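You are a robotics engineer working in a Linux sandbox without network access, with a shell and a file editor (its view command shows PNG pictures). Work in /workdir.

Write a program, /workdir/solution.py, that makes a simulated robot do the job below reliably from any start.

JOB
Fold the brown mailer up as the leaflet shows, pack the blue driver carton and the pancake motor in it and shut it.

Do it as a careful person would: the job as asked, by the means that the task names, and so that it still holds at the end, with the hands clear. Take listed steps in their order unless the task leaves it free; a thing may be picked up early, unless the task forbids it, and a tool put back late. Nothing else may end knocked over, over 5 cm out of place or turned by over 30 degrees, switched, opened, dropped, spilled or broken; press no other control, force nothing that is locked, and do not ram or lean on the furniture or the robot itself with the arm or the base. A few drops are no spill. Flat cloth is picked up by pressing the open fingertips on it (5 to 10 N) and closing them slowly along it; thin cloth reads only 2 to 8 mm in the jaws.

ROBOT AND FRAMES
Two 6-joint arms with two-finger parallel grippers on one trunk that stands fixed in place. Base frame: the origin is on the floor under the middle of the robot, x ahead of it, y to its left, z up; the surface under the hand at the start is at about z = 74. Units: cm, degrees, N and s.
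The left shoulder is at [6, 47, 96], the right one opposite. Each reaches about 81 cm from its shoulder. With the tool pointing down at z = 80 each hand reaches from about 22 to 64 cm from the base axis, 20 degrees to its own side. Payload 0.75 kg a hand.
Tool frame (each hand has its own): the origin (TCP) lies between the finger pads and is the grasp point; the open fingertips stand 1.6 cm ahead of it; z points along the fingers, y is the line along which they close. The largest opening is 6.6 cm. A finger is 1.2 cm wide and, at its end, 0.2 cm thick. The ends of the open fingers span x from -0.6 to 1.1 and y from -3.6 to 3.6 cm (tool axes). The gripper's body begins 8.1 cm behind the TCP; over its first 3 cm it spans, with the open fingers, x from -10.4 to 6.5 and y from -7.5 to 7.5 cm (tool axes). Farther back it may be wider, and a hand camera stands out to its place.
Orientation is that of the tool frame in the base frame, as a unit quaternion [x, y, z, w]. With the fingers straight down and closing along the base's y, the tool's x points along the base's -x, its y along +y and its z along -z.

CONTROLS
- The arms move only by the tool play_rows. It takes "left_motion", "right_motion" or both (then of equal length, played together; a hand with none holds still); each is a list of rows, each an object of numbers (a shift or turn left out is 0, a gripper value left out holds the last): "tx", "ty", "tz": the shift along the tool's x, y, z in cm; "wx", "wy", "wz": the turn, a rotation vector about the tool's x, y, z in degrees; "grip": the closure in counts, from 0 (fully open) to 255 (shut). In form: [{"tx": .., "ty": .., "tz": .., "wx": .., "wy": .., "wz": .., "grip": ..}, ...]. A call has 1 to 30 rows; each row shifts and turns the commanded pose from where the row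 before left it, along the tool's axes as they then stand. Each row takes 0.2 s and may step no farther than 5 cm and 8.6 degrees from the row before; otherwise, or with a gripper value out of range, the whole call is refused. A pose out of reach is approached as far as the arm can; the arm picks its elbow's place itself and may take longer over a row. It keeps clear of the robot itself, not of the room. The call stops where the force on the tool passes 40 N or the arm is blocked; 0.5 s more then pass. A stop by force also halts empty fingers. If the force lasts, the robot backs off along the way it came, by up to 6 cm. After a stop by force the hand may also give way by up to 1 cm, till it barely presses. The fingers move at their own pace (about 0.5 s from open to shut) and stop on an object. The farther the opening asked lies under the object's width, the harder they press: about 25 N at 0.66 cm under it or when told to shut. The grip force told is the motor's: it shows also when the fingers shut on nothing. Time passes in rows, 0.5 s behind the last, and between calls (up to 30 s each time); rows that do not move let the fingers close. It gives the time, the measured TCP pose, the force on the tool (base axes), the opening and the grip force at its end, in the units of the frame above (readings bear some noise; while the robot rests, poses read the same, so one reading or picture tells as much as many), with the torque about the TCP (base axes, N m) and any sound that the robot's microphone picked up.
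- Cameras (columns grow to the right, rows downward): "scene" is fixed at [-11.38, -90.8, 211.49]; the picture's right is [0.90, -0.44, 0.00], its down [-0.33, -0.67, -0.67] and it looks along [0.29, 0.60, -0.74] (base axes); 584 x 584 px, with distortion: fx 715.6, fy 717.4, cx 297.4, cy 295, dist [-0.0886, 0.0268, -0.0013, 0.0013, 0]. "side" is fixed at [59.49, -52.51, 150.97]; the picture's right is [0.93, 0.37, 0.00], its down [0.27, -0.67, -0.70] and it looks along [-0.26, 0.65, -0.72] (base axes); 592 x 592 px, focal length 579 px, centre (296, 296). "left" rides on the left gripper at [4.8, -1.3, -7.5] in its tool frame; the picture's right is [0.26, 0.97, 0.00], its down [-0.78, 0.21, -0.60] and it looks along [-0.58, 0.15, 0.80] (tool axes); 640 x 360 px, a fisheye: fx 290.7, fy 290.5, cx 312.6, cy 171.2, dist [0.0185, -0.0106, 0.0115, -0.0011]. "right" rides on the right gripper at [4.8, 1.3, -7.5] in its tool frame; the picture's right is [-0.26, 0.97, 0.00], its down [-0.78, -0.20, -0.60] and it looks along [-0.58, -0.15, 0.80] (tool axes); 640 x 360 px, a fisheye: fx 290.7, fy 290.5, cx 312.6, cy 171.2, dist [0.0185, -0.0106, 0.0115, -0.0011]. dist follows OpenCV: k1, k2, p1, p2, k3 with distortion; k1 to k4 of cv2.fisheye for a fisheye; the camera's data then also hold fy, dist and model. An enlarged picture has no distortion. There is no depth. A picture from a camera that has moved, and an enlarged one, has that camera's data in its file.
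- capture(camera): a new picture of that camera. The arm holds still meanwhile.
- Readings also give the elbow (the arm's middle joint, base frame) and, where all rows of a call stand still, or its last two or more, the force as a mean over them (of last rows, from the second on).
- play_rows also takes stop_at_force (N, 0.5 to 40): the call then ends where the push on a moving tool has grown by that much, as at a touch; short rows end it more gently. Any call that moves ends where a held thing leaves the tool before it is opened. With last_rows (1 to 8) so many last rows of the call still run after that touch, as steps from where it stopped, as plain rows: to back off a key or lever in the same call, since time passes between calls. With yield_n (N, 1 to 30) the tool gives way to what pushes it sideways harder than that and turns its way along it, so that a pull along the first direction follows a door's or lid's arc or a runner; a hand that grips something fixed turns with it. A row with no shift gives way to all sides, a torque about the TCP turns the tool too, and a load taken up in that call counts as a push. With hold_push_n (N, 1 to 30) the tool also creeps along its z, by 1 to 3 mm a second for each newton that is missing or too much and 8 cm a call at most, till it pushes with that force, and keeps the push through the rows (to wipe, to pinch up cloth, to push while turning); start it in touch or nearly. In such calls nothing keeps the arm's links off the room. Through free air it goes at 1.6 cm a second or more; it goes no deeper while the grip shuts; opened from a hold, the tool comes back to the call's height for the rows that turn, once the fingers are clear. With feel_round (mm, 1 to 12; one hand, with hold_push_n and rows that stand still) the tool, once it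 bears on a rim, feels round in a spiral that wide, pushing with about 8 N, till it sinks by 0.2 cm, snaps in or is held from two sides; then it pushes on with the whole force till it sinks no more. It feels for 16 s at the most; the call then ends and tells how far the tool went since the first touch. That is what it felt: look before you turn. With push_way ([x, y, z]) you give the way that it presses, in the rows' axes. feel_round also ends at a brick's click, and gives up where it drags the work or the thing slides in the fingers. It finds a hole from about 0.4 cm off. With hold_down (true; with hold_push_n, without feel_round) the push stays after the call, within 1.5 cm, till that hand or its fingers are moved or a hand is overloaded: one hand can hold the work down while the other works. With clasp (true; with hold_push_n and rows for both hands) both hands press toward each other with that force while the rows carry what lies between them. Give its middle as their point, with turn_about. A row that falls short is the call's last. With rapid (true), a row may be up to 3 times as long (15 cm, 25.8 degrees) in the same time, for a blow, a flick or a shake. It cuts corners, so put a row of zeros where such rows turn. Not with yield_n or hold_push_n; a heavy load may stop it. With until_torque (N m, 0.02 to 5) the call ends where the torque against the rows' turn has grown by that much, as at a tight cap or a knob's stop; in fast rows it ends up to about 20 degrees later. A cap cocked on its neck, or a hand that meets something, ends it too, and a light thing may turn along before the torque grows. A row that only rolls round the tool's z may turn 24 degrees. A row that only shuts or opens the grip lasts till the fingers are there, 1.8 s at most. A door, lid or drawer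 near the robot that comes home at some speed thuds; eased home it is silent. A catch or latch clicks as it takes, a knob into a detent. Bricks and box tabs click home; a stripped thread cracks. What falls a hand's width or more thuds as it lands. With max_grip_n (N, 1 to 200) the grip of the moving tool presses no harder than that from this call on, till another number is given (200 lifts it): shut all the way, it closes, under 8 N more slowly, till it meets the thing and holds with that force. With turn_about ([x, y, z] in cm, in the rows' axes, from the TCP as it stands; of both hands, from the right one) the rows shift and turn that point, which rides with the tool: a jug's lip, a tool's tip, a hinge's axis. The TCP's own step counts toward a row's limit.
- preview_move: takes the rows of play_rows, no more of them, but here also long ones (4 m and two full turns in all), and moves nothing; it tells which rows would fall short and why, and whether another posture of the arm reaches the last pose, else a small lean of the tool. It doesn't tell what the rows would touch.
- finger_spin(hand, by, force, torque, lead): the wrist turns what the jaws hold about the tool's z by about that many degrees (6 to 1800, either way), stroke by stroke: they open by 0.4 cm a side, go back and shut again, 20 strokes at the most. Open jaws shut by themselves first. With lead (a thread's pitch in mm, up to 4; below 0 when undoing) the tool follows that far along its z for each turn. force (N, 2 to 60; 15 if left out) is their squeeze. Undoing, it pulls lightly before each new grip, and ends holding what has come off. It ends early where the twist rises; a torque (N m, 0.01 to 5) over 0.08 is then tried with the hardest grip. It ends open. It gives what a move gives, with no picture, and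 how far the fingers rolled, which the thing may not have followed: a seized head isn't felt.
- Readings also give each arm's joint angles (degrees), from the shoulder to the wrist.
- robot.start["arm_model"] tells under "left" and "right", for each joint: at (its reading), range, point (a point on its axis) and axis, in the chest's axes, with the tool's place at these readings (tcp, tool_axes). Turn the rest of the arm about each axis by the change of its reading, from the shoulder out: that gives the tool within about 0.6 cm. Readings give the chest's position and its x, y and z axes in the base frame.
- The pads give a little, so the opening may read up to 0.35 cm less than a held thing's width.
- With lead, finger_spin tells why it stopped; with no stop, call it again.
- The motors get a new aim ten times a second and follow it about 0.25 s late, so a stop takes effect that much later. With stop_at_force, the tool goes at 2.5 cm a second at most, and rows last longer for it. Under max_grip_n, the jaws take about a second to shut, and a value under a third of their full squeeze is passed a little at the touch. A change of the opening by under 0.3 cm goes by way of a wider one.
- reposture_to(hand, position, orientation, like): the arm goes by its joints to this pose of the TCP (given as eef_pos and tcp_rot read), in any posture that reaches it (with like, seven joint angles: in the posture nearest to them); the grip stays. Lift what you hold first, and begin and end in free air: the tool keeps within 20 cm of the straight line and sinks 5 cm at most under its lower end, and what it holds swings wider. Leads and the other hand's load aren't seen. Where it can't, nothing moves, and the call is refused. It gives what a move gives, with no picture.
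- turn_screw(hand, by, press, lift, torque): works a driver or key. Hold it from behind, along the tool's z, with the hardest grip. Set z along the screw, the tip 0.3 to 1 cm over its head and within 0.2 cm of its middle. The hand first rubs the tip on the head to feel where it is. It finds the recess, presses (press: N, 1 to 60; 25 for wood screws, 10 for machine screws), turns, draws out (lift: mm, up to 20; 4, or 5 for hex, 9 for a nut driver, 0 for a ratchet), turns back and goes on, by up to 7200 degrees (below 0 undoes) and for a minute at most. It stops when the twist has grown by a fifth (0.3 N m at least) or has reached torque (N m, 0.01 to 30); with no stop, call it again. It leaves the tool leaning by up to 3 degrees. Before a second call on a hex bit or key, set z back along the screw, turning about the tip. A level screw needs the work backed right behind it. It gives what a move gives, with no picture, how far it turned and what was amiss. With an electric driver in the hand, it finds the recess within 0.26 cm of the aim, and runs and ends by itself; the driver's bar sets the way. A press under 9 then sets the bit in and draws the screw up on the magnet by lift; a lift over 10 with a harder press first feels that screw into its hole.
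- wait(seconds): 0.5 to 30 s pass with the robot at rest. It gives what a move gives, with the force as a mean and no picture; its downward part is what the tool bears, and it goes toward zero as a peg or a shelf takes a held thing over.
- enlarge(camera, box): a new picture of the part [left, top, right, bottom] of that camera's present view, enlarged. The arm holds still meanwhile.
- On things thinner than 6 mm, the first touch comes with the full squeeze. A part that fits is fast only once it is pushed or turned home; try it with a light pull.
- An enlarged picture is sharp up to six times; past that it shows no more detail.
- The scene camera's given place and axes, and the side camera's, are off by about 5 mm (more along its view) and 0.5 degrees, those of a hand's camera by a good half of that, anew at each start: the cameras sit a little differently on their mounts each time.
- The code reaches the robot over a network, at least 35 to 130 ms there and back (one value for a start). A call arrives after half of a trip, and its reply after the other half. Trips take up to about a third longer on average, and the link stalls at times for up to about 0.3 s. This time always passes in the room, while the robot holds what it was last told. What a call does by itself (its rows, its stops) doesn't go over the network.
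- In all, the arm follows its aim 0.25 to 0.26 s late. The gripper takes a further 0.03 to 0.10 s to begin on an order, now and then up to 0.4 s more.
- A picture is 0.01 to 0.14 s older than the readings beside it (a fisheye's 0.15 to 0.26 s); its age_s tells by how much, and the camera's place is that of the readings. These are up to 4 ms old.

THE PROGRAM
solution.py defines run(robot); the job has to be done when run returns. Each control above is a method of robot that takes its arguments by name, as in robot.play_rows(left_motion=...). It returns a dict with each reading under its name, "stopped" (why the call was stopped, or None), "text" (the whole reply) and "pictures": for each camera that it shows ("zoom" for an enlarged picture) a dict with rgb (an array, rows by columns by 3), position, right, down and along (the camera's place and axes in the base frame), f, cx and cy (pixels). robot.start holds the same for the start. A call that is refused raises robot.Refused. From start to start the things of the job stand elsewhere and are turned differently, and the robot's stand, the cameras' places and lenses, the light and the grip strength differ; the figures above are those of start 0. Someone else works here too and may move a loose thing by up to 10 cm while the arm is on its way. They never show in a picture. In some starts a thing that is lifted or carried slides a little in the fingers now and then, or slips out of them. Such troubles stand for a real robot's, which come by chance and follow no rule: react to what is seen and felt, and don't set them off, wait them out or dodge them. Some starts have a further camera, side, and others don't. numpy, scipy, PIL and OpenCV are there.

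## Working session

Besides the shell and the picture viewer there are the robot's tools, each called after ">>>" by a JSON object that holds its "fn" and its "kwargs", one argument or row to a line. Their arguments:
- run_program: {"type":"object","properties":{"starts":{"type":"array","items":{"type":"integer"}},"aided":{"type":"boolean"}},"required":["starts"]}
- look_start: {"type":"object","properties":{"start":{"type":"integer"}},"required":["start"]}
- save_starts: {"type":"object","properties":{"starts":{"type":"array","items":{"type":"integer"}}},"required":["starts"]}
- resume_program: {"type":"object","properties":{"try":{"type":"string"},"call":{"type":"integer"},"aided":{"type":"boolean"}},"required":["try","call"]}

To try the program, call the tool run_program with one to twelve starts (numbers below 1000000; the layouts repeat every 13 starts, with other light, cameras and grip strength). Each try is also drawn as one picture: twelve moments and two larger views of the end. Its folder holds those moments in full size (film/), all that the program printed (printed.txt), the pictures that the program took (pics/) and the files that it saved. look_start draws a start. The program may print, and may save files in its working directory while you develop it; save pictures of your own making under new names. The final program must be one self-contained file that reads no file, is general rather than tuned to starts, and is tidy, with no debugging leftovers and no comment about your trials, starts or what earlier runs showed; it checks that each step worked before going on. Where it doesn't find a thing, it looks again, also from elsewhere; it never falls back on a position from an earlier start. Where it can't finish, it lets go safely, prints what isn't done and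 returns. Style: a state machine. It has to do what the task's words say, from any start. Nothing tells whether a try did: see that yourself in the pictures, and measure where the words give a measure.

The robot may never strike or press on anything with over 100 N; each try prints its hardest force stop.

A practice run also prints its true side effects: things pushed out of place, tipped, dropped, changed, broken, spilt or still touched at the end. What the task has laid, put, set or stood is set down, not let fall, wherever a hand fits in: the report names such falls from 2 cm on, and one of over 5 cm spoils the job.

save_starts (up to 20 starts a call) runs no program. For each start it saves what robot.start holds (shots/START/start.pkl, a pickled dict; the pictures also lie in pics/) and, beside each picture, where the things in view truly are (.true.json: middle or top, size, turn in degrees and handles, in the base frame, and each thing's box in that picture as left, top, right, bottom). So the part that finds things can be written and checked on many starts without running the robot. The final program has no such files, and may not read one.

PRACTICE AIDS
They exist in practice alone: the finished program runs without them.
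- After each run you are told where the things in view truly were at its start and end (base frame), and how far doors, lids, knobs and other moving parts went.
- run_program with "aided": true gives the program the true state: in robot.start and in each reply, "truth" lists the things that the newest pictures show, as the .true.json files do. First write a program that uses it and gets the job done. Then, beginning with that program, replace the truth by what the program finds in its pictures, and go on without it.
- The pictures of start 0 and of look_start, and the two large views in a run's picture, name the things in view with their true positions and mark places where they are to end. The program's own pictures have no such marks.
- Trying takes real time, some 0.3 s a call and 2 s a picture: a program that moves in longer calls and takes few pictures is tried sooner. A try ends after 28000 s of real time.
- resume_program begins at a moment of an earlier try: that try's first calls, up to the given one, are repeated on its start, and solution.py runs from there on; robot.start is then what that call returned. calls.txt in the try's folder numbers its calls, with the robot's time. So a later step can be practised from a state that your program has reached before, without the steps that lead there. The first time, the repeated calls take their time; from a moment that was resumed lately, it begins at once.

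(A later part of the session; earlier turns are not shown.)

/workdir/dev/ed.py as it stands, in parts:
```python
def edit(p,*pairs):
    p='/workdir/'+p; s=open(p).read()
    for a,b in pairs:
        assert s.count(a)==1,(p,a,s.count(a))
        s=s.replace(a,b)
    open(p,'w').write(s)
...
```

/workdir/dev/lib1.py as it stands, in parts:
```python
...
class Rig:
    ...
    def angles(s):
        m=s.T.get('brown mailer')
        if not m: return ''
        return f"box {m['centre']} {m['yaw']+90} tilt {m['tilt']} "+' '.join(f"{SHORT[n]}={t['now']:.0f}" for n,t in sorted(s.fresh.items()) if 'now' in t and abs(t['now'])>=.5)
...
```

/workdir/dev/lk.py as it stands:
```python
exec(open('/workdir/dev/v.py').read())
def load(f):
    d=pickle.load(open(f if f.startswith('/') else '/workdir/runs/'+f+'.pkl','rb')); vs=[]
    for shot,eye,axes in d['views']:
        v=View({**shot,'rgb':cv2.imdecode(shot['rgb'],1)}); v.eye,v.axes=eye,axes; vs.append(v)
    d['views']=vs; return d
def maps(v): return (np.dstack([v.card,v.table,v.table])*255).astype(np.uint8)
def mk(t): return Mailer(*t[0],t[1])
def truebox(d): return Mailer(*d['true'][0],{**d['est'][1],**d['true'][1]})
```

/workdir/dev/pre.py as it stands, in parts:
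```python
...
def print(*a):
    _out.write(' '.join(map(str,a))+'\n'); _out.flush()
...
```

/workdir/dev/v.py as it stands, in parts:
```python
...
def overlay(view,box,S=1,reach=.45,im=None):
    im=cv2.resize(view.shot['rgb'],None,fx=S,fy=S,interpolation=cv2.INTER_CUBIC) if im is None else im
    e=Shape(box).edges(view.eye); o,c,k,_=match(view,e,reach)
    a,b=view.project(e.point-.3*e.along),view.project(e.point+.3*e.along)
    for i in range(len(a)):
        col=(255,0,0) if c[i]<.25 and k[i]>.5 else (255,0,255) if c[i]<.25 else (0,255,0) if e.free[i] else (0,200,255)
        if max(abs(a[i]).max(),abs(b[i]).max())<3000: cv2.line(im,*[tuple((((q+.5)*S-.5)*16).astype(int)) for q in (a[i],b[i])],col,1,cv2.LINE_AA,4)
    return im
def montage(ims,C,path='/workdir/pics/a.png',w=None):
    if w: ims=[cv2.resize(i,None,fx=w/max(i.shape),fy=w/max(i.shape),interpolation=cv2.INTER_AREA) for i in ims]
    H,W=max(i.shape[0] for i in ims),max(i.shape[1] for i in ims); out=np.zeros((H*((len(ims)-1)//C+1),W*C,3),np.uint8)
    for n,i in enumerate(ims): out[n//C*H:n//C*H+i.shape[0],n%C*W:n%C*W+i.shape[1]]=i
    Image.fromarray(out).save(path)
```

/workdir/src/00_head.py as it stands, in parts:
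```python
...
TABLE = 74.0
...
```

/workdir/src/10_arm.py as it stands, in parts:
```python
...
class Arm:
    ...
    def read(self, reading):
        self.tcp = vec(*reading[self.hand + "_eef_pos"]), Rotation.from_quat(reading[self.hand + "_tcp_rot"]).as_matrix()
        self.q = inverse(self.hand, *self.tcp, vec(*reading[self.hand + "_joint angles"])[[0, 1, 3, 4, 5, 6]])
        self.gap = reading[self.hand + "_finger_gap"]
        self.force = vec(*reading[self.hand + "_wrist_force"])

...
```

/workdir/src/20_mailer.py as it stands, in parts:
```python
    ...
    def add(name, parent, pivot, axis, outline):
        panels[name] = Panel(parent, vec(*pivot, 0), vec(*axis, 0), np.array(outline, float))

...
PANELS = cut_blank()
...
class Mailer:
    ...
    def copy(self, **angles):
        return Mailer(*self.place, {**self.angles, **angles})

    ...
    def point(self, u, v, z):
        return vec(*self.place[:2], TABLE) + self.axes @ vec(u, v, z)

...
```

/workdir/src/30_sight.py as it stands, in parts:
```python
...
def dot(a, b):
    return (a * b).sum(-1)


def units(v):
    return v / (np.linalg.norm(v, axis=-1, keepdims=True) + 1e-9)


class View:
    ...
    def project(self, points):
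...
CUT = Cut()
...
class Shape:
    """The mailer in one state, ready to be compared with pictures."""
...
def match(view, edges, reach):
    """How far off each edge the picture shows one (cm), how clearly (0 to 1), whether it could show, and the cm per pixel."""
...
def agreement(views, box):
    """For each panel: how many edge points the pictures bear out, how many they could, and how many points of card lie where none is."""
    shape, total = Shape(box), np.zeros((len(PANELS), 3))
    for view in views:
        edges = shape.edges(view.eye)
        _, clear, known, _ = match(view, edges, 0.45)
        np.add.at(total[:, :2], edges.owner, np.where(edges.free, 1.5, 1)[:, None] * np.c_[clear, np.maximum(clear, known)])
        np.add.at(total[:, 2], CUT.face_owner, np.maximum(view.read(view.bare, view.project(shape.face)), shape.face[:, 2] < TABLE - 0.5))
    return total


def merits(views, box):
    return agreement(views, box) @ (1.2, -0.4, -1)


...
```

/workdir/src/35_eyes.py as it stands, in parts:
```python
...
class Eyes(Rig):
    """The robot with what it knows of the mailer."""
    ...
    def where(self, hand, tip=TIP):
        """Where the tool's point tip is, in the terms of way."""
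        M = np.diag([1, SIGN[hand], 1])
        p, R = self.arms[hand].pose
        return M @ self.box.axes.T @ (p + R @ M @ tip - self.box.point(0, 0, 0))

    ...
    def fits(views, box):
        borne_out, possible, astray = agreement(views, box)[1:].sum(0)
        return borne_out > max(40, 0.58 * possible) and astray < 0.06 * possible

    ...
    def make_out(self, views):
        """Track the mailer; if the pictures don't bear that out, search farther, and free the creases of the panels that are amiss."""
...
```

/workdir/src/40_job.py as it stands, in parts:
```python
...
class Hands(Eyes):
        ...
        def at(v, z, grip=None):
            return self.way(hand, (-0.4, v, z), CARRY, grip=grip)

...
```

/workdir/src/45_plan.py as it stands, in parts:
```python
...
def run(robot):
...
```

```bash
cd /workdir && cat > dev/t1.py <<'E'
exec(open('/workdir/dev/lk.py').read())
d=load('099_start15/look31')
print(d['prior'],d['loose'],d['true'])
e=mk(d['est']); t=truebox(d)
print({k:round(v) for k,v in t.angles.items()})
for b in (e,t,mk(d['prior'])): print(merits(d['views'],b).sum(), agreement(d['views'],b).sum(0))
for lid in range(82,96): print(lid, merits(d['views'],e.copy(lid=lid,tuck=92)).sum().round(1), merits(d['views'],e.copy(lid=lid,tuck=92))[[3,4,10,16]])
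ims=[]
for b in (e,t):
    for v in d['views']:
        im=overlay(v,b,2)
        c=v.project(b.point(0,0,4))*2; x,y=int(c[0]),int(c[1]); r=260
        ims.append(im[max(0,y-r):y+r,max(0,x-r):x+r])
montage(ims,3)
E
python3 dev/t1.py
```

```text
(array([32.55,  2.72, -0.92]), {'floor': np.float64(-0.0024375604697327805), 'front': np.float64(89.31091318949963), 'back': np.float64(90.79191286622849), 'lid': 90, 'tuck': 89, 'left front ear': np.float64(90.21464868930728), 'left back ear': np.float64(90.02864799869353), 'left outer': np.float64(89.57386084150251), 'left top': np.float64(91.44168686819864), 'left inner': np.float64(88.9802087494894), 'left wing': np.float64(94.54999993424966), 'right front ear': np.float64(90.03075426885783), 'right back ear': np.float64(89.90380208001477), 'right outer': np.float64(89.34678899357823), 'right top': np.float64(90.20955843450986), 'right inner': np.float64(90.1170669332726), 'right wing': np.float64(93.40143984848358)}) {'front': (75, 95), 'back': (75, 95), 'lid': (-10, 95), 'tuck': (-20, 115)} (array([32.53,  2.7 , -1.33]), {'left top': 93.0, 'right top': 92.3, 'left front ear': 89.5, 'right front ear': 89.5, 'left wing': 94.4, 'right wing': 93.0, 'left outer': 89.6, 'right outer': 89.6, 'left inner': 86.3, 'right inner': 87.0, 'lid': 91.1, 'left back ear': 89.5})
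{'floor': 0, 'front': 89, 'back': 91, 'lid': 91, 'tuck': 98, 'left front ear': 90, 'left back ear': 90, 'left outer': 90, 'left top': 93, 'left inner': 86, 'left wing': 94, 'right front ear': 90, 'right back ear': 90, 'right outer': 90, 'right top': 92, 'right inner': 87, 'right wing': 93}
523.5656957279267 [675.33 717.08   0.  ]
461.6825375590741 [595.12 631.15   0.  ]
491.78584596832803 [633.72 671.69   0.  ]
82 411.6 [54.3  65.62 17.95 17.43]
83 451.1 [54.74 67.6  20.56 18.38]
84 454.6 [55.22 51.59 20.84 18.61]
85 463.1 [54.6  54.76 22.38 21.36]
86 496.9 [55.44 56.79 24.65 25.17]
87 501.4 [55.61 57.11 25.3  25.39]
88 496.7 [56.66 49.37 25.1  25.82]
89 491.2 [56.76 44.54 25.07 25.18]
90 492.7 [57.46 43.53 25.47 25.85]
91 496.3 [56.8  48.11 25.45 24.91]
92 464.0 [55.53 17.84 25.   24.87]
93 457.3 [54.91 14.03 23.47 24.04]
94 446.9 [53.44  8.39 21.83 22.77]
95 439.0 [53.22  5.14 19.06 21.25]
```

View /workdir/pics/a.png

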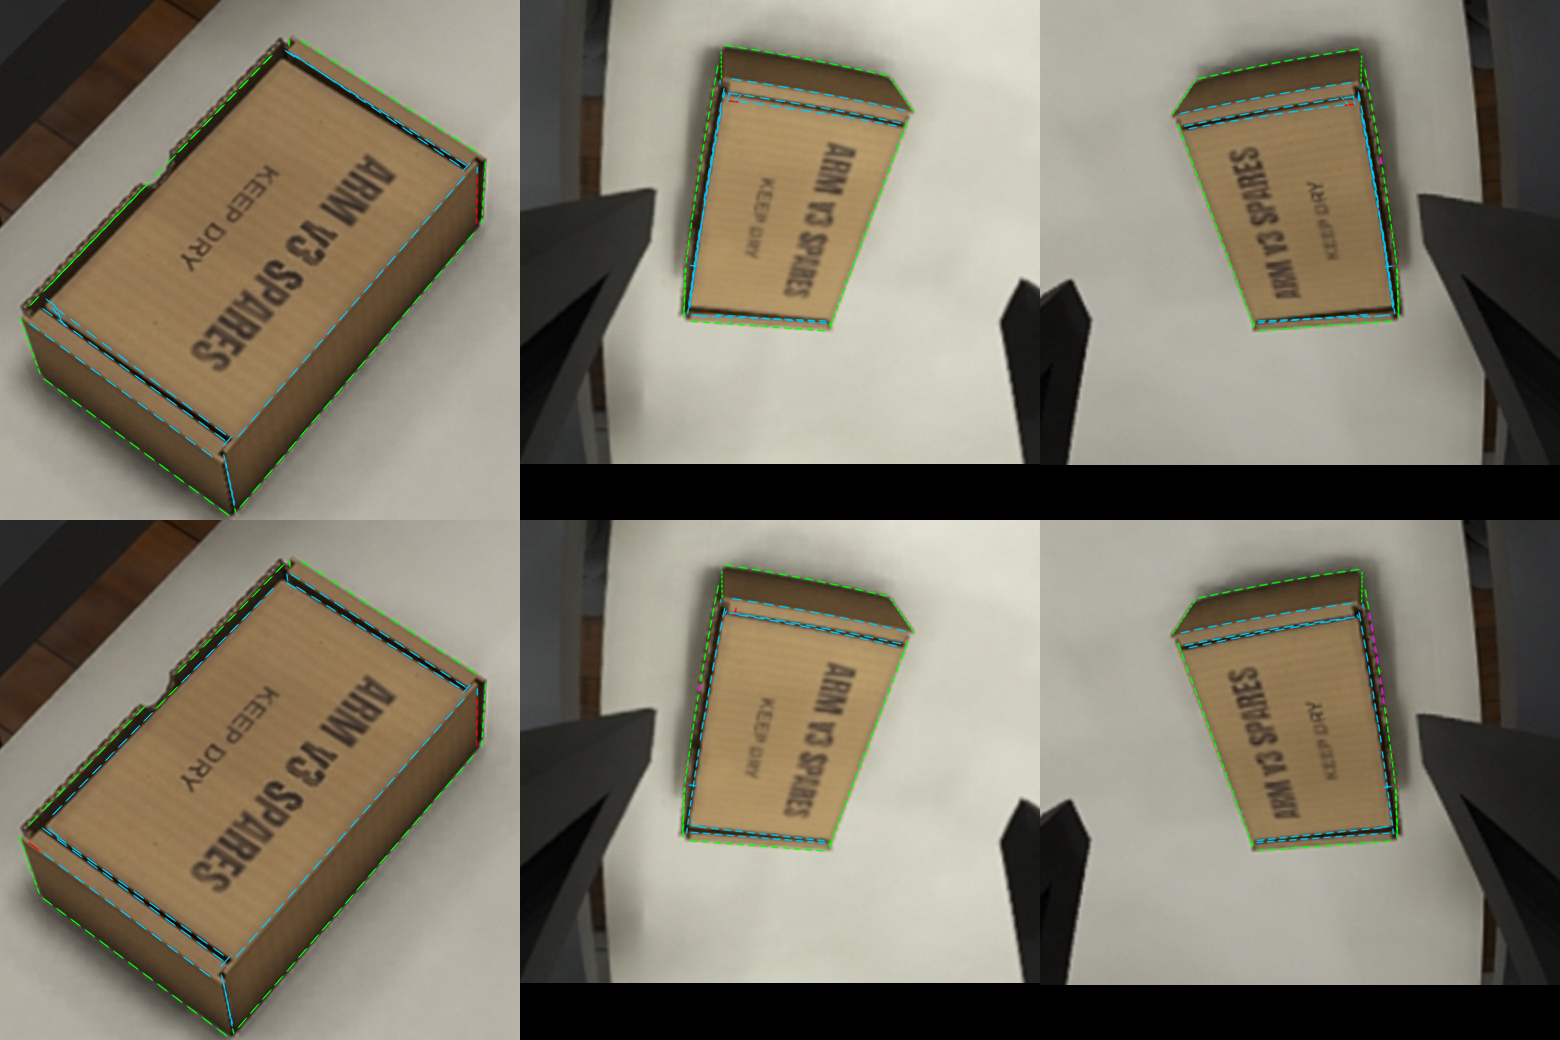

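```bash
cd /workdir && cat dev/ev.py; nproc; ls runs/09[6-9]_*/look*.pkl | wc -l
```

```text
exec(open('/workdir/dev/lk.py').read())
SH=lambda n:(n[0].upper()+''.join(w[0] for w in n.split()[1:]) if n not in('lid','tuck','floor') else n)
import os
from multiprocessing import Pool
cv2.setNumThreads(1)
def one(f):
    d=load(f); vs=[v for v in d['views'] if v.eye[2]>95 or os.environ.get('H')]; prior=mk(d['prior']); loose=dict(d['loose'])
    if d['what'].startswith('raising the front') and 'floor' not in loose: loose['floor']=(0,20)
    if os.environ.get('U'):
        class S: box=prior
        loose={**Eyes.unlocked(S),**loose}
    t=time.time(); b=track(vs,prior,loose); t=time.time()-t; ag=agreement(vs,b); tot=ag.sum(0)
    tr=d['true'] or (d['est'][0],d['est'][1]); T={**{n:a for n,a in d['est'][1].items() if n not in d['loose']},**tr[1]}
    err={n:b.angles[n]-a for n,a in T.items()}
    worst=max(range(len(HINGES)),key=lambda i:ag[i,2]+.3*ag[i,1]-.6*ag[i,0])
    return f"{f[14:-4]} {t:.0f}s {len(vs)} err{b.place-tr[0]} {tot[0]/tot[1]:.2f}/{tot[1]:.0f}/{tot[2]:.0f} w:{SH(HINGES[worst])}{ag[worst].round().astype(int)} "+' '.join(f'{SH(n)}={b.angles[n]:.0f}'+(f'({err[n]:+.0f})' if abs(err.get(n,0))>2 else '?' if n not in T else '') for n in HINGES if n in d['loose'] or abs(err.get(n,0))>3 or (n=='floor' and n in loose))
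if __name__=='__main__':
    fs=sorted(f for a in sys.argv[1:] for f in glob.glob(f'/workdir/runs/{a}.pkl'))
    with Pool(2) as P:
        for l in P.imap(one,fs): print(l,flush=True)
2
671
```

```bash
cd /workdir && cat > dev/ev2.py <<'E'
# usage: ev2.py TAG pattern... ; replays make_out on saved looks, stores errors in dev/ev_TAG.pkl
exec(open('/workdir/dev/lk.py').read())
import os,io,contextlib
SH=lambda n:(n[0].upper()+''.join(w[0] for w in n.split()[1:]) if n not in('lid','tuck','floor') else n)
from multiprocessing import Pool
cv2.setNumThreads(1)
if os.environ.get('X'): exec(open(os.environ['X']).read())
def one(f):
    d=load(f)
    if not d['true']: return None
    if os.environ.get('W') and not re.match(os.environ['W'],d['what']): return None
    s=Eyes.__new__(Eyes); s.box=mk(d['prior']); s.loose=dict(d['loose'])
    t=time.process_time()
    with contextlib.redirect_stdout(io.StringIO()): b=s.make_out(d['views'])
    t=time.process_time()-t
    return dict(f=f[14:-4],what=d['what'],t=t,ag=agreement(d['views'],b)[1:].sum(0),place=b.place-d['true'][0],est=b.angles,err={n:b.angles[n]-a for n,a in d['true'][1].items()},olderr={n:d['est'][1][n]-a for n,a in d['true'][1].items()},loose=list(d['loose']),fit=Eyes.fits(d['views'],b))
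if __name__=='__main__':
    fs=sorted(f for a in sys.argv[2:] for f in glob.glob(f'/workdir/runs/{a}.pkl'))
    with Pool(2) as P: R=[r for r in P.imap(one,fs) if r]
    pickle.dump(R,open(f'/workdir/dev/ev_{sys.argv[1]}.pkl','wb'))
    def bad(e,r): return {SH(n):round(x) for n,x in e.items() if n in r['loose'] and abs(x)>(2.9 if n in('lid','back','front','floor') else 7)}
    for r in R:
        a,b=bad(r['olderr'],r),bad(r['err'],r)
        if a or b or not r['fit']: print(r['f'],r['what'][:22],'old',a,'new',b,'' if r['fit'] else 'NOFIT')
    print(len(R),'old bad',sum(bool(bad(r['olderr'],r)) for r in R),'new bad',sum(bool(bad(r['err'],r)) for r in R),'time',np.mean([r['t'] for r in R]),'minfit',min(r['ag'][0]/r['ag'][1] for r in R))
E
cat > dev/x_once.py <<'E'
def agreement(views, box):
    shape, total = Shape(box), np.zeros((len(PANELS), 3))
    for view in views:
        edges = shape.edges(view.eye)
        offset, clear, known, _ = match(view, edges, 0.45)
        rays = units(edges.point + offset[:, None] * edges.across - view.eye)
        far = np.linalg.norm(edges.point - view.eye, axis=1)[:, None]
        way = np.cross(units(edges.point - view.eye), edges.across)
        across = np.cross(way, rays)
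        reach = 0.9 * np.abs(dot(way, edges.along))[:, None]
        same = np.maximum(0, 1 - np.abs(way @ rays.T) * far / reach) * (np.abs(across @ rays.T) * far < 0.12) * (np.abs(across @ across.T) > 0.95)
        np.fill_diagonal(same, 0)
        share = clear / np.maximum(1e-6, clear + same @ clear)
        np.add.at(total[:, :2], edges.owner, (np.where(edges.free, 1.5, 1) * np.where(clear > 0.2, share, 1))[:, None] * np.c_[clear, np.maximum(clear, known)])
        np.add.at(total[:, 2], CUT.face_owner, np.maximum(view.read(view.bare, view.project(shape.face)), shape.face[:, 2] < TABLE - 0.5))
    return total
E
time W='pressing|tucking|rolling|seating' X=dev/x_once.py OMP_NUM_THREADS=1 OPENBLAS_NUM_THREADS=1 python3 dev/ev2.py once '099_*/look*'
```

```text
099_start15/look19 rolling the right wall old {} new {'Ri': 7} 
099_start15/look31 pressing the lid home old {'lid': -5} new {} 
099_start15/look32 pressing the lid home old {'lid': -5} new {} 
099_start15/look33 pressing the lid home old {'lid': -5} new {} 
099_start15/look34 pressing the lid home old {'lid': -5} new {} 
099_start16/look30 rolling the left wall old {'Li': 61, 'Lt': 48, 'Lo': 47} new {'Li': 63, 'Lt': 46, 'Lo': 47} 
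099_start16/look31 seating the left wall old {'Li': -7} new {'Li': -8} 
099_start16/look32 seating the left wall old {'F': 4} new {'F': 4} 
099_start17/look21 rolling the left wall old {'Li': -23} new {} 
099_start17/look23 rolling the left wall old {'Li': 9} new {} 
099_start18/look21 rolling the right wall old {} new {'Rt': -8, 'Ri': 8} 
099_start18/look33 tucking the lid in old {'lid': -3} new {} 
099_start19/look18 rolling the right wall old {'Rt': -31, 'Ri': 27} new {} 
099_start20/look18 rolling the right wall old {'Rt': -24, 'Ri': 21} new {} 
099_start21/look34 tucking the lid in old {'lid': -3} new {} 
099_start25/look18 rolling the right wall old {'Ri': -16} new {} 
66 old bad 14 new bad 5 time 11.037613354333333 minfit 0.7600071941744586
real	7m3.895s
user	12m41.542s
sys	0m3.757s
```

```bash
cd /workdir && cat > dev/e1.py <<'E'
exec(open('dev/ed.py').read())
edit('src/30_sight.py',
('''def agreement(views, box):''','''def shares(eye, edges, offset, clear):
    """Edges that lie one behind the other share the one line that the picture shows there."""
    hit, share = clear > 0.2, np.ones(len(clear))
    sight, across, along = (a[hit].astype(np.float32) for a in (edges.point + offset[:, None] * edges.across - eye, edges.across, edges.along))
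    far, rays = np.linalg.norm(sight, axis=1), units(sight)
    way = np.cross(rays, across)
    i, j = np.nonzero(np.abs((far[:, None] * np.cross(way, rays)) @ rays.T) < 0.12)
    overlap = 1 - np.abs(dot(way[i], rays[j])) * far[i] / (0.9 * np.abs(dot(way, along))[i] + 1e-6)
    same = np.maximum(0, overlap) * (np.abs(dot(across[i], across[j])) > 0.95)
    share[hit] = clear[hit] / np.maximum(clear[hit], np.bincount(i, same * clear[hit][j], len(far)))
    return share


def agreement(views, box):'''),
('''        _, clear, known, _ = match(view, edges, 0.45)
        np.add.at(total[:, :2], edges.owner, np.where(edges.free, 1.5, 1)[:, None] * np.c_[clear, np.maximum(clear, known)])
''','''        offset, clear, known, _ = match(view, edges, 0.45)
        worth = np.where(edges.free, 1.5, 1) * shares(view.eye, edges, offset, clear)
        np.add.at(total[:, :2], edges.owner, worth[:, None] * np.c_[clear, np.maximum(clear, known)])
'''))
E
cat dev/ed.py; python3 dev/e1.py; cat > dev/t2.py <<'E'
exec(open('/workdir/dev/lk.py').read())
d=load('099_start17/look21'); b=mk(d['est'])
import cProfile,pstats
print(agreement(d['views'],b).sum(0))
t=time.time()
for _ in range(50): agreement(d['views'],b)
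print((time.time()-t)/50)
cProfile.run("[agreement(d['views'],b) for _ in range(50)]",'/tmp/p'); pstats.Stats('/tmp/p').sort_stats('cumtime').print_stats(10)
exec(open('dev/x_once.py').read())
print(agreement(d['views'],b).sum(0))
t=time.time()
for _ in range(50): agreement(d['views'],b)
print((time.time()-t)/50)
E
OMP_NUM_THREADS=1 OPENBLAS_NUM_THREADS=1 python3 dev/t2.py | cut -c1-150
```

```text
def edit(p,*pairs):
    p='/workdir/'+p; s=open(p).read()
    for a,b in pairs:
        assert s.count(a)==1,(p,a,s.count(a))
        s=s.replace(a,b)
    open(p,'w').write(s)
def between(p,a,b,new):
    p='/workdir/'+p; s=open(p).read(); i=s.index(a); j=s.index(b,i+1) if b else len(s); open(p,'w').write(s[:i]+new+s[j:])
[535.69 633.93   0.  ]
0.03670097351074219
Tue Dec 22 07:57:15 2026    /tmp/p

         160303 function calls in 2.053 seconds

   Ordered by: cumulative time
   List reduced from 169 to 10 due to restriction <10>

   ncalls  tottime  percall  cumtime  percall filename:lineno(function)
        1    0.000    0.000    2.053    2.053 {built-in method builtins.exec}
        1    0.002    0.002    2.052    2.052 <string>:1(<module>)
       50    0.033    0.001    2.050    0.041 30_sight:189(agreement)
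      150    0.151    0.001    0.851    0.006 30_sight:141(match)
      150    0.080    0.001    0.594    0.004 30_sight:122(edges)
     1200    0.034    0.000    0.390    0.000 30_sight:57(read)
      150    0.184    0.001    0.346    0.002 30_sight:115(hits)
      150    0.141    0.001    0.313    0.002 30_sight:176(shares)
      150    0.011    0.000    0.255    0.002 {built-in method builtins.sum}
      600    0.059    0.000    0.244    0.000 30_sight:150(<genexpr>)


[535.64 633.84   0.  ]
0.03429999828338623
```

```bash
cd /workdir && (OMP_NUM_THREADS=1 OPENBLAS_NUM_THREADS=1 W='^(?!pressing|tucking|rolling|seating)' nohup python3 dev/ev2.py all '099_start1[4568]/look*' '099_start20/look*' '099_start13/look*' > dev/ev_all.txt 2>&1 &) ; grep -n -A70 'creasing the left flap 1' runs/099_start16/out.txt | cut -c1-250 | head -90
```

```text
84:--- creasing the left flap 1
85-[267 675s] pressed [ 0.39 23.81  0.04] | l e=[-0.   -0.09  0.05] F=[ 0 -1  9]
86-STOP 268 stopped in row 19 (right hand): the force on the tool passed its limit at 40 N (the readings are from after the stop); the commanded pose is now the m
87-side_walls: stopped in row 19 (right hand): the force on the tool passed its limit at 40 N (the readings are from after the stop)
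88---- getting over mishaps 1
89-[273 691s 1238r] LOOK21 [36.08  0.07  0.75] d[-0.16 -0.21 -0.13] err[ 0.12 -0.02  0.06] fit 587/669/0 Li=1
90-[277 706s] pressed [-1.37  3.01  0.53] | r e=[-0.17  0.28  0.22] F=[-3 -3 20]
91-[280 707s 1264r] LOOK22 [36.21  0.31  0.72] d[ 0.13  0.24 -0.03] err[0.15 0.02 0.03] fit 363/405/0 F=86 B=87
92---- creasing the left flap 2
93-[283 715s] pressed [ 0.42 23.98  0.03] | l e=[0.03 0.07 0.03] F=[-4  3 10]
94-[284 720s] at edge [ 0.35 22.72  0.04] | l e=[-0.04 -0.28 -0.  ] F=[-2 11  9]
95-[285 723s] started [ 0.49 22.47  1.96] | l e=[ 0.08  0.07 -0.04] F=[ 0 12 -5]
96-[286 728s] top | l e=[ 0.08  0.45 -0.22] F=[0 9 1]
97-[292 740s 1341r] LOOK23 [36.29  0.24  0.68] d[ 0.08 -0.07 -0.05] err[0.13 0.05 0.98] fit 482/554/0 Li=17
98---- rolling the left wall 1
99-astray ['left'] [array([ 0.23,  0.93, -0.2 ])]
100-astray ['left'] [array([ 0.29,  0.92, -0.25])]
101-[297 756s] up [36.75 -0.61 -2.31] t0  | l e=[ 0.15 -0.02  0.36] F=[-2  2 14] | r e=[ 0.29 -0.23  0.21] F=[-3 -6 23]
102-astray ['right'] [array([ 1.57, -1.21, -0.02])]
103-astray ['right'] [array([ 1.57, -1.19, -0.03])]
104-[302 770s] rolled [36.05 -1.81 -9.31] t0  | l e=[ 0.93  1.68 -1.02] F=[ 2 11 -1] | r e=[ 1.34 -0.61  0.19] F=[ -7 -22  22]
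105-STOP 303 stopped in row 5 (left hand): the force on the tool passed its limit at 40 N (the readings are from after the stop); the commanded pose is now the mea
106-side_walls: stopped in row 5 (left hand): the force on the tool passed its limit at 40 N (the readings are from after the stop)
107---- getting over mishaps 2
108-[308 784s 1448r] LOOK24 [34.97 -0.58 -6.33] d[-1.32 -0.82 -7.01] err[0.12 0.03 0.98] fit 547/669/0 F=85 B=86 Lo=44 Lt=4(-41) Li=60(+39)
109-[312 808s] pressed [-1.42  3.22  0.54] | r e=[-0.21  0.1   0.24] F=[-2 -3 23]
110-[315 809s 1483r] LOOK25 [35.12 -0.27 -6.44] d[ 0.14  0.3  -0.11] err[0.16 0.03 0.87] fit 374/427/0 F=86 B=85 Lo=44(+4)
111---- rolling the left wall 2
112-[318 823s] up [35.06 -0.3  -7.31] t0  | l e=[ 0.17  0.28 -0.17] F=[2 0 5] | r e=[-0.19  0.12  0.23] F=[-2 -3 22]
113-STOP 321 stopped in row 5 (right hand): the force on the tool passed its limit at 40 N (the readings are from after the stop); the commanded pose is now the me
114-side_walls: stopped in row 5 (right hand): the force on the tool passed its limit at 40 N (the readings are from after the stop)
115---- getting over mishaps 3
116-[326 847s 1569r] LOOK26 [35.75  2.21 -7.41] d[ 0.63  2.48 -0.97] err[0.08 0.02 0.9 ] fit 474/600/0 F=89 B=85 Lfe=80(-5) Lo=69(+18) Lt=9(-45) Li=65(+28)
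117-[330 871s] pressed [-1.31  3.2   0.54] | r e=[-0.1   0.1   0.24] F=[ 0  0 23]
118-[333 873s 1603r] LOOK27 [35.82  2.48 -7.54] d[ 0.08  0.27 -0.13] err[0.05 0.09 0.77] fit 306/387/0 F=90(+5) B=84 Lfe=81(-5) Lo=64(+14)
119---- rolling the left wall 3
120-[336 887s] up [35.77  2.39 -8.31] t0  | l e=[ 0.    0.36 -0.27] F=[-2  2  5] | r e=[-0.09  0.12  0.23] F=[ 0 -2 20]
121-STOP 339 stopped in row 6 (right hand): the force on the tool passed its limit at 40 N (the readings are from after the stop); the commanded pose is now the me
122-side_walls: stopped in row 6 (right hand): the force on the tool passed its limit at 40 N (the readings are from after the stop)
123---- getting over mishaps 4
124-[344 910s 1694r] LOOK28 [36.09  4.78 -5.61] d[0.26 2.3  1.93] err[ 0.1  -0.01  0.7 ] fit 489/589/10 F=86 B=85 Lfe=81(-5) Lo=52(+2) Lt=26(-29) Li=71(+29)
125-[348 932s] pressed [-1.22  3.1   0.56] | r e=[0.   0.19 0.25] F=[-3 -6 20]
126-[351 934s 1729r] LOOK29 [36.16  4.95 -5.68] d[ 0.07  0.17 -0.07] err[0.07 0.06 0.62] fit 350/398/8 F=86 B=85 Lfe=82(-3)
127---- rolling the left wall 4
128-[354 948s] up [36.08  4.89 -6.31] t0  | l e=[-0.13  0.35 -0.31] F=[-2  2  6] | r e=[0.02 0.22 0.25] F=[-2 -4 22]
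129-[357 960s] rolled [36.59  5.59 -6.31] t0  | l e=[ 0.15  0.67 -0.6 ] F=[-2 10  1] | r e=[ 0.36 -0.06  0.22] F=[ -3 -11  22]
130-[360 967s] no click | l e=[-0.2   0.01 -0.19] F=[-3  1 27] | r e=[0.23 0.19 0.2 ] F=[-1 -9 17]
131-[362 973s] no click | l e=[-0.16  0.07 -0.17] F=[-2  1 27] | r e=[-0.48  0.41  0.41] F=[ 3  0 -4]
132-[364 979s] seated | l e=[ 0.    0.11 -0.17] F=[-2  2 25] | r e=[-0.64  0.54  0.6 ] F=[ 8 10 -6]
133-[368 995s] seated | l e=[-0.19 -0.15 -0.06] F=[-2  0 27] | r e=[-0.14  0.08  0.04] F=[ 4  5 -2]
134-[373 1005s 1885r] LOOK30 [37.42  4.63 -9.08] d[ 1.26 -0.32 -3.4 ] err[0.04 0.05 0.23] fit 450/592/0 F=90 B=85 Lfe=91(+5) Lo=99(+47) Lt=98(+48) Li=122(+61)
135---- seating the left wall 1
136-[376 1027s] seated | l e=[-0.18 -0.21 -0.05] F=[-4  1 26] | r e=[0.1  0.19 0.02] F=[-1 -2  0]
137-[381 1034s 1928r] LOOK31 [37.41  4.67 -9.35] d[-0.    0.04 -0.27] err[ 0.03 -0.01 -0.04] fit 517/622/0 Lfe=91(+5) Lo=52 Lt=54(+4) Li=53(-7)
138-[385 1057s] pressed [-1.19  3.05  0.55] | r e=[0.04 0.23 0.24] F=[-2 -2 20]
139-[388 1058s 1954r] LOOK32 [37.55  4.99 -9.57] d[ 0.13  0.32 -0.22] err[0.06 0.11 0.73] fit 345/399/0 F=90(+4) B=86 Lfe=90(+5) Lbe=90(+4) Li=54(-6)
140---- rolling the left wall 5
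141-GAVE UP rolling the left wall 1057.8 1954
142-Gave up rolling the left wall. Not done: folding the mailer up, packing the pancake motor, packing the driver carton, shutting the lid.
```

```bash
cd /workdir && sed -n 262,272p runs/099_start16/calls.txt | cut -c1-260; grep -h STOP runs/09[4-9]_*/out.txt | cut -c1-60 | wc -l; grep -B2 STOP runs/09[4-9]_*/out.txt | grep -v '^--$' | cut -c6-170
```

```text
262 666.0 s play_rows
263 666.1 s enlarge
264 666.2 s capture
265 671.7 s play_rows
266 673.3 s play_rows
267 674.7 s play_rows
268 679.1 s play_rows
269 684.4 s play_rows
270 691.4 s play_rows
271 691.4 s enlarge
272 691.5 s capture
15
098_start0/out.txt---- tucking the lid in 1
098_start0/out.txt-[384 1012s] pressed in [33.01  2.72 -1.02] t0  | l e=[-0.69 -0.07 -0.77] F=[-4  3  5] | r e=[-0.08  0.04  0.02] F=[-8 -5  4]
098_start0/out.txt:STOP 385 stopped in row 8 (left hand): the held thing left the tool; the commanded pose is now the measured one
098_start10/out.txt---- tucking the lid in 1
098_start10/out.txt-[379 993s] pressed in [33.04  2.55  0.39] t0  | l e=[-0.66 -0.06 -0.73] F=[-5  3  5] | r e=[-0.05  0.02  0.02] F=[-7 -6  4]
098_start10/out.txt:STOP 380 stopped in row 8 (left hand): the held thing left the tool; the commanded pose is now the measured one
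098_start10/out.txt-[381 996s] pinched [33.04  2.55  0.39] t0  | l e=[-0.08 -0.06 -0.33] F=[  7 -10   3] | r e=[-0.06 -0.06 -0.34] F=[-4 -4  3]
098_start10/out.txt-[382 1003s] 70 [32.94  2.65 -0.61] t0  | l e=[-0.06 -0.05 -0.44] F=[-3 -1  5] | r e=[-0.3   0.03 -0.17] F=[12  7 -6]
098_start10/out.txt:STOP 383 stopped in row 1 (left hand): the held thing left the tool; the commanded pose is now the measured one
098_start12/out.txt---- rolling the left wall 1
098_start12/out.txt-[293 771s] up [35.6   0.26  9.32] t0  | l e=[0.29 0.29 0.2 ] F=[-1  3 10] | r e=[ 0.19 -0.13  0.1 ] F=[ 0 -2 20]
098_start12/out.txt:STOP 296 stopped in row 4 (right hand): the force on the tool passed its limit at 40 N (the readings are from after the stop); the commanded pose
098_start6/out.txt-clear_table: the pancake motor isn't held well
098_start6/out.txt---- getting over mishaps 1
098_start6/out.txt:STOP 40 stopped in row 2 (right hand): the held thing left the tool; the commanded pose is now the measured one
098_start6/out.txt-gap 4.73
098_start6/out.txt-gap 4.73
098_start6/out.txt:STOP 417 stopped in row 9 (right hand): the held thing left the tool; the commanded pose is now the measured one
098_start6/out.txt-pack: stopped in row 9 (right hand): the held thing left the tool
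098_start6/out.txt---- getting over mishaps 3
098_start6/out.txt:STOP 419 stopped in row 1 (right hand): the force on the tool passed its limit at 40 N (the readings are from after the stop); the commanded pose 
098_start9/out.txt---- tucking the lid in 1
098_start9/out.txt-[445 1160s] pressed in [32.91  2.67 -0.05] t0  | l e=[-0.3   0.02 -0.52] F=[0 0 8] | r e=[-0.09  0.1   0.04] F=[-9 -6  4]
098_start9/out.txt:STOP 446 stopped in row 9 (left hand): the held thing left the tool; the commanded pose is now the measured one
099_start14/out.txt---- tucking the lid in 1
099_start14/out.txt-[414 1071s] pressed in [33.07  2.88 -0.17] t0  | l e=[-0.49 -0.01 -0.7 ] F=[-4  1  5] | r e=[-0.12 -0.03 -0.14] F=[-8 -6  4]
099_start14/out.txt:STOP 415 stopped in row 8 (left hand): the held thing left the tool; the commanded pose is now the measured one
099_start16/out.txt---- creasing the left flap 1
099_start16/out.txt-[267 675s] pressed [ 0.39 23.81  0.04] | l e=[-0.   -0.09  0.05] F=[ 0 -1  9]
099_start16/out.txt:STOP 268 stopped in row 19 (right hand): the force on the tool passed its limit at 40 N (the readings are from after the stop); the commanded pos
099_start16/out.txt-astray ['right'] [array([ 1.57, -1.19, -0.03])]
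099_start16/out.txt-[302 770s] rolled [36.05 -1.81 -9.31] t0  | l e=[ 0.93  1.68 -1.02] F=[ 2 11 -1] | r e=[ 1.34 -0.61  0.19] F=[ -7 -22  22]
099_start16/out.txt:STOP 303 stopped in row 5 (left hand): the force on the tool passed its limit at 40 N (the readings are from after the stop); the commanded pose 
099_start16/out.txt---- rolling the left wall 2
099_start16/out.txt-[318 823s] up [35.06 -0.3  -7.31] t0  | l e=[ 0.17  0.28 -0.17] F=[2 0 5] | r e=[-0.19  0.12  0.23] F=[-2 -3 22]
099_start16/out.txt:STOP 321 stopped in row 5 (right hand): the force on the tool passed its limit at 40 N (the readings are from after the stop); the commanded pose
099_start16/out.txt---- rolling the left wall 3
099_start16/out.txt-[336 887s] up [35.77  2.39 -8.31] t0  | l e=[ 0.    0.36 -0.27] F=[-2  2  5] | r e=[-0.09  0.12  0.23] F=[ 0 -2 20]
099_start16/out.txt:STOP 339 stopped in row 6 (right hand): the force on the tool passed its limit at 40 N (the readings are from after the stop); the commanded pose
099_start19/out.txt-[382 1010s] pinched [33.24  2.51  0.54] t0  | l e=[-0.16  0.01 -0.37] F=[ 6 -8  0] | r e=[-0.15  0.23  0.06] F=[-6 -4  3]
099_start19/out.txt-[383 1017s] 70 [33.14  2.51 -0.46] t0  | l e=[-0.1  -0.17 -0.06] F=[-1 -1  6] | r e=[-0.26  0.11  0.18] F=[10  7 -6]
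099_start19/out.txt:STOP 384 stopped in row 4 (left hand): the held thing left the tool; the commanded pose is now the measured one
099_start20/out.txt-gap 4.7
099_start20/out.txt-gap 4.7
099_start20/out.txt:STOP 34 stopped in row 10 (right hand): the held thing left the tool; the commanded pose is now the measured one
```

```bash
cd /workdir && for d in runs/098_* runs/099_*; do echo -n "${d:5} "; awk '/--- creasing the (left|right) flap/{f=1} /--- packing/{f=0} f&&/LOOK/&&c{match($0,/[LR]i=[0-9]+(\([-+0-9]+\))?/); printf "%s ", substr($0,RSTART,RLENGTH); c=0} f&&/ top \|/{c=1; match($0,/e=\[[^]]*\]/); printf "| top %s ", substr($0,RSTART,RLENGTH)} f&&/astray/{printf "A%s ", $0} f&&/no click/{printf "NOCLICK "}' $d/out.txt | sed 's/array//g; s/astray//g; s/  */ /g'; echo; done
```

```text
098_start0 | top e=[0.07 0.29 0.32] Ri=23 | top e=[ 0.21 -0.35 0.4 ] Li=24 
098_start1 | top e=[0.06 0.02 0.14] Ri=24 | top e=[ 0.17 -0.04 0.23] Li=18 
098_start10 | top e=[0.06 0.02 0.19] Ri=15 A ['right'] [([ 0.03, -0.58, -0.1 ])] A ['right'] [([ 0.1 , -0.51, -0.13])] | top e=[ 0. -0.09 0.2 ] Li=23 
098_start11 | top e=[-0.12 0.13 0.26] Ri=22 | top e=[0.04 0.04 0.15] Li=2 | top e=[-0.78 -0.93 -0.18] Li=6 | top e=[-0.9 -0.99 -0.35] Li=21 
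098_start12 | top e=[-0.1 0.14 0.16] Ri=22 | top e=[-0.19 -0.6 0.16] Li=15 | top e=[-0.33 -0.71 0.07] Li=20 NOCLICK NOCLICK 
098_start2 | top e=[-0.1 0.14 0.15] Ri=23 | top e=[ 0.06 -0.11 0.21] Li=7 | top e=[-0.82 -1.02 -0.12] Li=7 | top e=[-0.89 -1.12 -0.22] Li=7 | top e=[-0.81 -1.03 -0.11] Li=7 | top e=[-0.87 -1.03 -0.2 ] Li=7 | top e=[-0.83 -1.08 -0.15] Li=7 
098_start5 | top e=[0. 0.23 0.26] Ri=21 A ['right'] [([ 0.17, -0.52, -0.05])] A ['right'] [([ 0.23, -0.44, -0.07])] | top e=[ 0.14 -0.42 0.35] Li=24 
098_start6 | top e=[-0.09 0.6 0.43] Ri=24 | top e=[ 0. -0.09 0.22] Li=2 | top e=[-0.81 -0.94 -0.11] Li=1 | top e=[-0.78 -0.98 -0.09] Li=23 
098_start7 | top e=[-0.02 -0.01 0.1 ] Ri=23 | top e=[-0.04 0.05 0.13] Li=20 A ['left'] [([ 0.12, 0.58, -0.11])] A ['left'] [([ 0.17, 0.5 , -0.13])] 
098_start9 | top e=[-0.16 0.84 0.63] Ri=24 | top e=[ 0.13 -0.3 0.39] Li=23 
099_start13 | top e=[-0.13 0.03 0.07] Ri=22 | top e=[ 0.07 -0.01 0.25] Li=23 
099_start14 | top e=[-0.02 0.11 0.23] Ri=22 | top e=[ 0.14 -0.15 0.31] Li=1 | top e=[-0.82 -1.07 -0.26] Li=23 
099_start15 | top e=[0. 0.21 0.28] Ri=24 | top e=[ 0.07 -0.28 0.31] Li=26 
099_start16 | top e=[0.05 0.06 0.16] Ri=23 A ['right'] [([ 0.09, -0.52, -0.05])] | top e=[ 0.08 0.45 -0.22] Li=17 A ['left'] [([ 0.23, 0.93, -0.2 ])] A ['left'] [([ 0.29, 0.92, -0.25])] A ['right'] [([ 1.57, -1.21, -0.02])] A ['right'] [([ 1.57, -1.19, -0.03])] NOCLICK NOCLICK 
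099_start17 | top e=[-0. 0.15 0.21] Ri=23 | top e=[ 0.12 -0.24 0.24] Li=24 A ['left'] [([ 0.03, -0.13, 0.51])] A ['left'] [([ 0.03, -0.12, 0.51])] NOCLICK NOCLICK 
099_start18 | top e=[-0.07 0.2 0.35] Ri=24 | top e=[ 0.02 -0.23 0.21] Li=25 
099_start19 | top e=[0.08 0.57 0.53] Ri=26 | top e=[ 0.01 -0.19 0.26] Li=23 
099_start20 | top e=[0.06 0.35 0.4 ] Ri=25 | top e=[-0.05 -0.02 0.14] Li=21 A ['left'] [([ 0.03, 0.54, -0.13])] 
099_start21 | top e=[-0.01 -0.07 0.08] Ri=23 | top e=[ 0.09 -0.14 0.37] Li=24 
099_start22 | top e=[-0.02 0.12 0.15] Ri=22 | top e=[ 0.09 -0.01 0.22] Li=21 
099_start23 | top e=[0.03 0.36 0.29] Ri=24 | top e=[ 0.05 -0.32 0.34] Li=25 
099_start25 | top e=[0.02 0.36 0.34] Ri=24 | top e=[-0.04 -0.1 0.18] Li=24 
```

```bash
cd /workdir && for s in 18 20; do echo == $s; sed -n '/turning the wings in 1/,/creasing the tuck 1/p' runs/099_start$s/out.txt | cut -c1-215; done; echo; sed -n '/folding the left front ear 1/,/folding the right front ear 1/p' runs/099_start18/out.txt | cut -c1-215;  echo; sed -n '/folding the left front ear 1/,/folding the right front ear 1/p' runs/098_start12/out.txt | cut -c1-215; cat dev/ev_all.txt
```

```text
== 18
--- turning the wings in 1
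[362 923s] turned [37.38  0.58  3.64] t0  | l e=[ 0.26  0.41 -0.09] F=[-2  7  1] | r e=[ 0.34 -0.45 -0.11] F=[-3 -8  1]
[367 932s 1640r] LOOK28 [37.61  0.6   3.62] d[1.19 0.06 0.46] err[0.13 0.03 0.98] fit 680/805/1 B=85 lid=5 Lt=99(+6) Lw=55 Rw=57
--- centring the box 1
[375 961s 1682r] LOOK29 [36.21 -0.03  1.09] d[ 0.21 -0.03  1.09] err[ 0.14 -0.04  0.45] fit 715/833/1 Lt=99(+7)
--- setting the wings 1
[379 981s] pinched [36.36 -0.2   0.64] t0  | l e=[ 0.41  0.34 -0.11] F=[-5  5  1] | r e=[ 0.29 -0.27 -0.13] F=[-5 -5  2]
[380 986s] opened [36.36 -0.2   1.64] t0  | l e=[ 0.02  0.01 -0.08] F=[ 8 -4 -4] | r e=[-0.01  0.02 -0.03] F=[10  5 -2]
[386 996s 1752r] LOOK30 [36.47 -0.23  1.87] d[ 0.27 -0.2   0.79] err[ 0.11 -0.03  0.23] fit 693/811/2 B=85 lid=7 Lt=99(+7) Lw=91(-2) Rw=95
--- centring the box 2
[394 1023s 1793r] LOOK31 [33.53  2.58  0.32] d[0.03 0.08 0.32] err[ 0.11 -0.09  0.68] fit 705/818/3 Lt=100(+7)
--- creasing the tuck 1
== 20
--- turning the wings in 1
[320 826s] turned [38.03  1.33  2.44] t0  | l e=[ 0.21  0.33 -0.16] F=[-3  7  1] | r e=[ 0.55 -0.5   0.01] F=[-3 -8  1]
[325 835s 1439r] LOOK25 [38.11  1.27  2.53] d[1.31 0.14 0.29] err[-0.02 -0.15  0.09] fit 727/845/0 B=87 lid=6 Lt=98(+4) Lw=55(-2) Rt=65(-28) Ri=111(+24) Rw=55
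--- centring the box 1
[333 862s 1481r] LOOK26 [36.03  0.07 -0.24] d[ 0.03  0.07 -0.24] err[-0.01 -0.14 -0.68] fit 728/840/0 Lt=98(+5) Rt=64(-29) Ri=112(+25)
--- setting the wings 1
[337 882s] pinched [32.16 -1.52 -5.56] t0  | l e=[ 0.06 -0.07  0.11] F=[-4  3  1] | r e=[ 0.06 -0.08 -0.12] F=[-4 -4  0]
[338 887s] opened [30.86 -1.83 -8.56] t0  | l e=[ 0.02 -0.04  0.05] F=[ 8 -4 -4] | r e=[ 0.1 -0.1  0.1] F=[ 9  4 -3]
amiss ['front', 'right outer'] ['front', 'right outer']
[344 897s 1547r] LOOK27 [30.82 -1.98 -9.27] d[-5.21 -2.04 -9.03] err[-0.04 -0.15 -0.71] fit 646/737/0 B=87 lid=8 Lt=98(+5) Lw=55 Rt=61(-31) Ri=113(+26) Rw=54
--- centring the box 2
[353 931s 1597r] LOOK28 [36.03  0.02 -0.6 ] d[ 0.03  0.02 -0.6 ] err[-0.01 -0.09 -0.04] fit 726/833/0 Lt=98(+5) Rt=61(-31) Ri=114(+27)
--- setting the wings 2
[357 951s] pinched [35.94  0.31 -1.56] t0  | l e=[ 0.34  0.4  -0.01] F=[-5  5  0] | r e=[ 0.22 -0.29 -0.07] F=[-6 -4  2]
[358 956s] opened [36.04  0.41 -1.56] t0  | l e=[0.05 0.04 0.03] F=[ 6 -3 -5] | r e=[-0.03 -0.02  0.01] F=[ 8  4 -4]
[364 966s 1674r] LOOK29 [35.99  0.26 -1.75] d[-0.04  0.23 -1.16] err[-0.05 -0.15 -0.2 ] fit 709/818/0 B=86 lid=7 Lt=98(+5) Lw=93 Rt=61(-32) Ri=115(+28) Rw=94
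--- centring the box 3
[372 994s 1716r] LOOK30 [33.73  2.43  0.55] d[ 0.23 -0.07  0.55] err[ 0.   -0.07  0.11] fit 674/781/0 Lt=98(+5) Rt=60(-32) Ri=115(+28)
--- creasing the tuck 1

--- folding the left front ear 1
[170 391s] bent | l e=[-0.24 -0.09  0.06] F=[ 3  0 -3] | r e=[0.03 0.08 0.28] F=[-4 -5 24]
[174 397s 695r] LOOK10 [35.93  0.75  1.14] d[ 0.05  0.03 -0.02] err[ 0.05 -0.06  0.5 ] fit 361/419/0 F=76 B=82 Lfe=85
--- folding the left back ear 1
[178 414s] bent | l e=[ 3.06  2.81 -0.  ] F=[-1 15  7] | r e=[ 0.24 -0.07  0.24] F=[-4 -8 24]
[182 421s 738r] LOOK11 [34.45  1.4  10.48] d[-1.49  0.65  9.34] err[ 0.05 -0.05  0.84] fit 373/428/0 F=76 B=84 Lbe=24
--- turning the mailer square 3
[187 439s] dragged [0.23 0.08 0.  ] [-1.42  1.14  0.  ] | l e=[-0.22 -0.08  0.02] F=[-9  6 10] | r e=[1.35 1.07 0.04] F=[8 6 7]
astray ['left', 'right'] [array([-0.17, -0.24, -1.03]), array([-0.16,  0.12, -0.5 ])]
[194 452s 793r] LOOK12 [35.34  0.62  3.17] d[-0.66  0.62  3.17] err[ 0.06 -0.11  0.53] fit 649/794/0 F=76 B=83
--- turning the mailer square 4
[198 465s] dragged [0.18 0.06 0.  ] [-0.56  0.71  0.  ] | l e=[-0.16 -0.06 -0.  ] F=[-9  6 10] | r e=[0.53 0.68 0.03] F=[ 3  2 10]
astray ['left', 'right'] [array([-0.04, -0.13, -0.68]), array([-0.03,  0.2 , -0.68])]
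[205 475s 832r] LOOK13 [35.67  0.53  2.06] d[-0.33  0.53  2.06] err[ 0.09 -0.09  0.42] fit 653/792/0 F=76 B=83
[209 491s] pressed [-1.21  3.33  0.54] | r e=[-0.01 -0.04  0.24] F=[-2 -3 23]
[212 492s 856r] LOOK14 [35.75  0.65  2.07] d[0.08 0.12 0.01] err[0.07 0.03 0.43] fit 349/405/0 F=76 B=83
--- folding the left back ear 2
[216 507s] bent | l e=[0.36 0.14 0.09] F=[-4  2  4] | r e=[ 0.02 -0.01  0.23] F=[-3 -7 23]
[220 514s 896r] LOOK15 [35.76  0.65  2.03] d[ 0.01  0.   -0.04] err[ 0.08 -0.06  0.39] fit 368/418/0 F=76 B=74 Lbe=85(-2)
[225 533s] pressed [-1.17  3.3   0.52] | l e=[0.03 0.   0.22] F=[-2  4 23]
[228 540s 927r] LOOK16 [35.87  0.44  2.1 ] d[ 0.11 -0.22  0.08] err[ 0.09 -0.08  0.46] fit 345/401/0 F=76 B=73
--- folding the right front ear 1

--- folding the left front ear 1
[178 430s] bent | l e=[-0.27 -0.04 -0.11] F=[ 3 -1 -1] | r e=[-0.05  0.01  0.1 ] F=[-2 -3 20]
[182 436s 694r] LOOK12 [36.07  0.66  1.34] d[0.02 0.01 0.02] err[-0.02 -0.1   0.02] fit 344/491/0 F=74 B=83 Lfe=86
--- folding the left back ear 1
[186 454s] bent | l e=[3.15 2.87 0.13] F=[-2 17  7] | r e=[ 0.27 -0.25  0.1 ] F=[-1 -4 21]
[190 460s 736r] LOOK13 [34.92  1.08  8.72] d[-1.15  0.43  7.39] err[ 0.03 -0.07 -0.59] fit 352/448/0 F=74 B=85 Lbe=25
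--- folding the left back ear 2
[194 476s] bent | l e=[0.34 0.18 0.04] F=[-4  4  4] | r e=[-0.64  0.38  0.1 ] F=[-4 -2 20]
[198 484s 771r] LOOK14 [34.9   1.1   8.67] d[-0.02  0.01 -0.05] err[-0.09 -0.05 -0.64] fit 373/469/0 F=74 B=75 Lbe=86
[203 502s] pressed [-1.11  3.22  0.58] | l e=[ 0.09 -0.06  0.27] F=[-2  5 22]
[206 509s 804r] LOOK15 [35.15  0.64  8.94] d[ 0.25 -0.46  0.27] err[-0.05 -0.12 -0.37] fit 336/426/0 F=74 B=75
--- folding the right front ear 1
```

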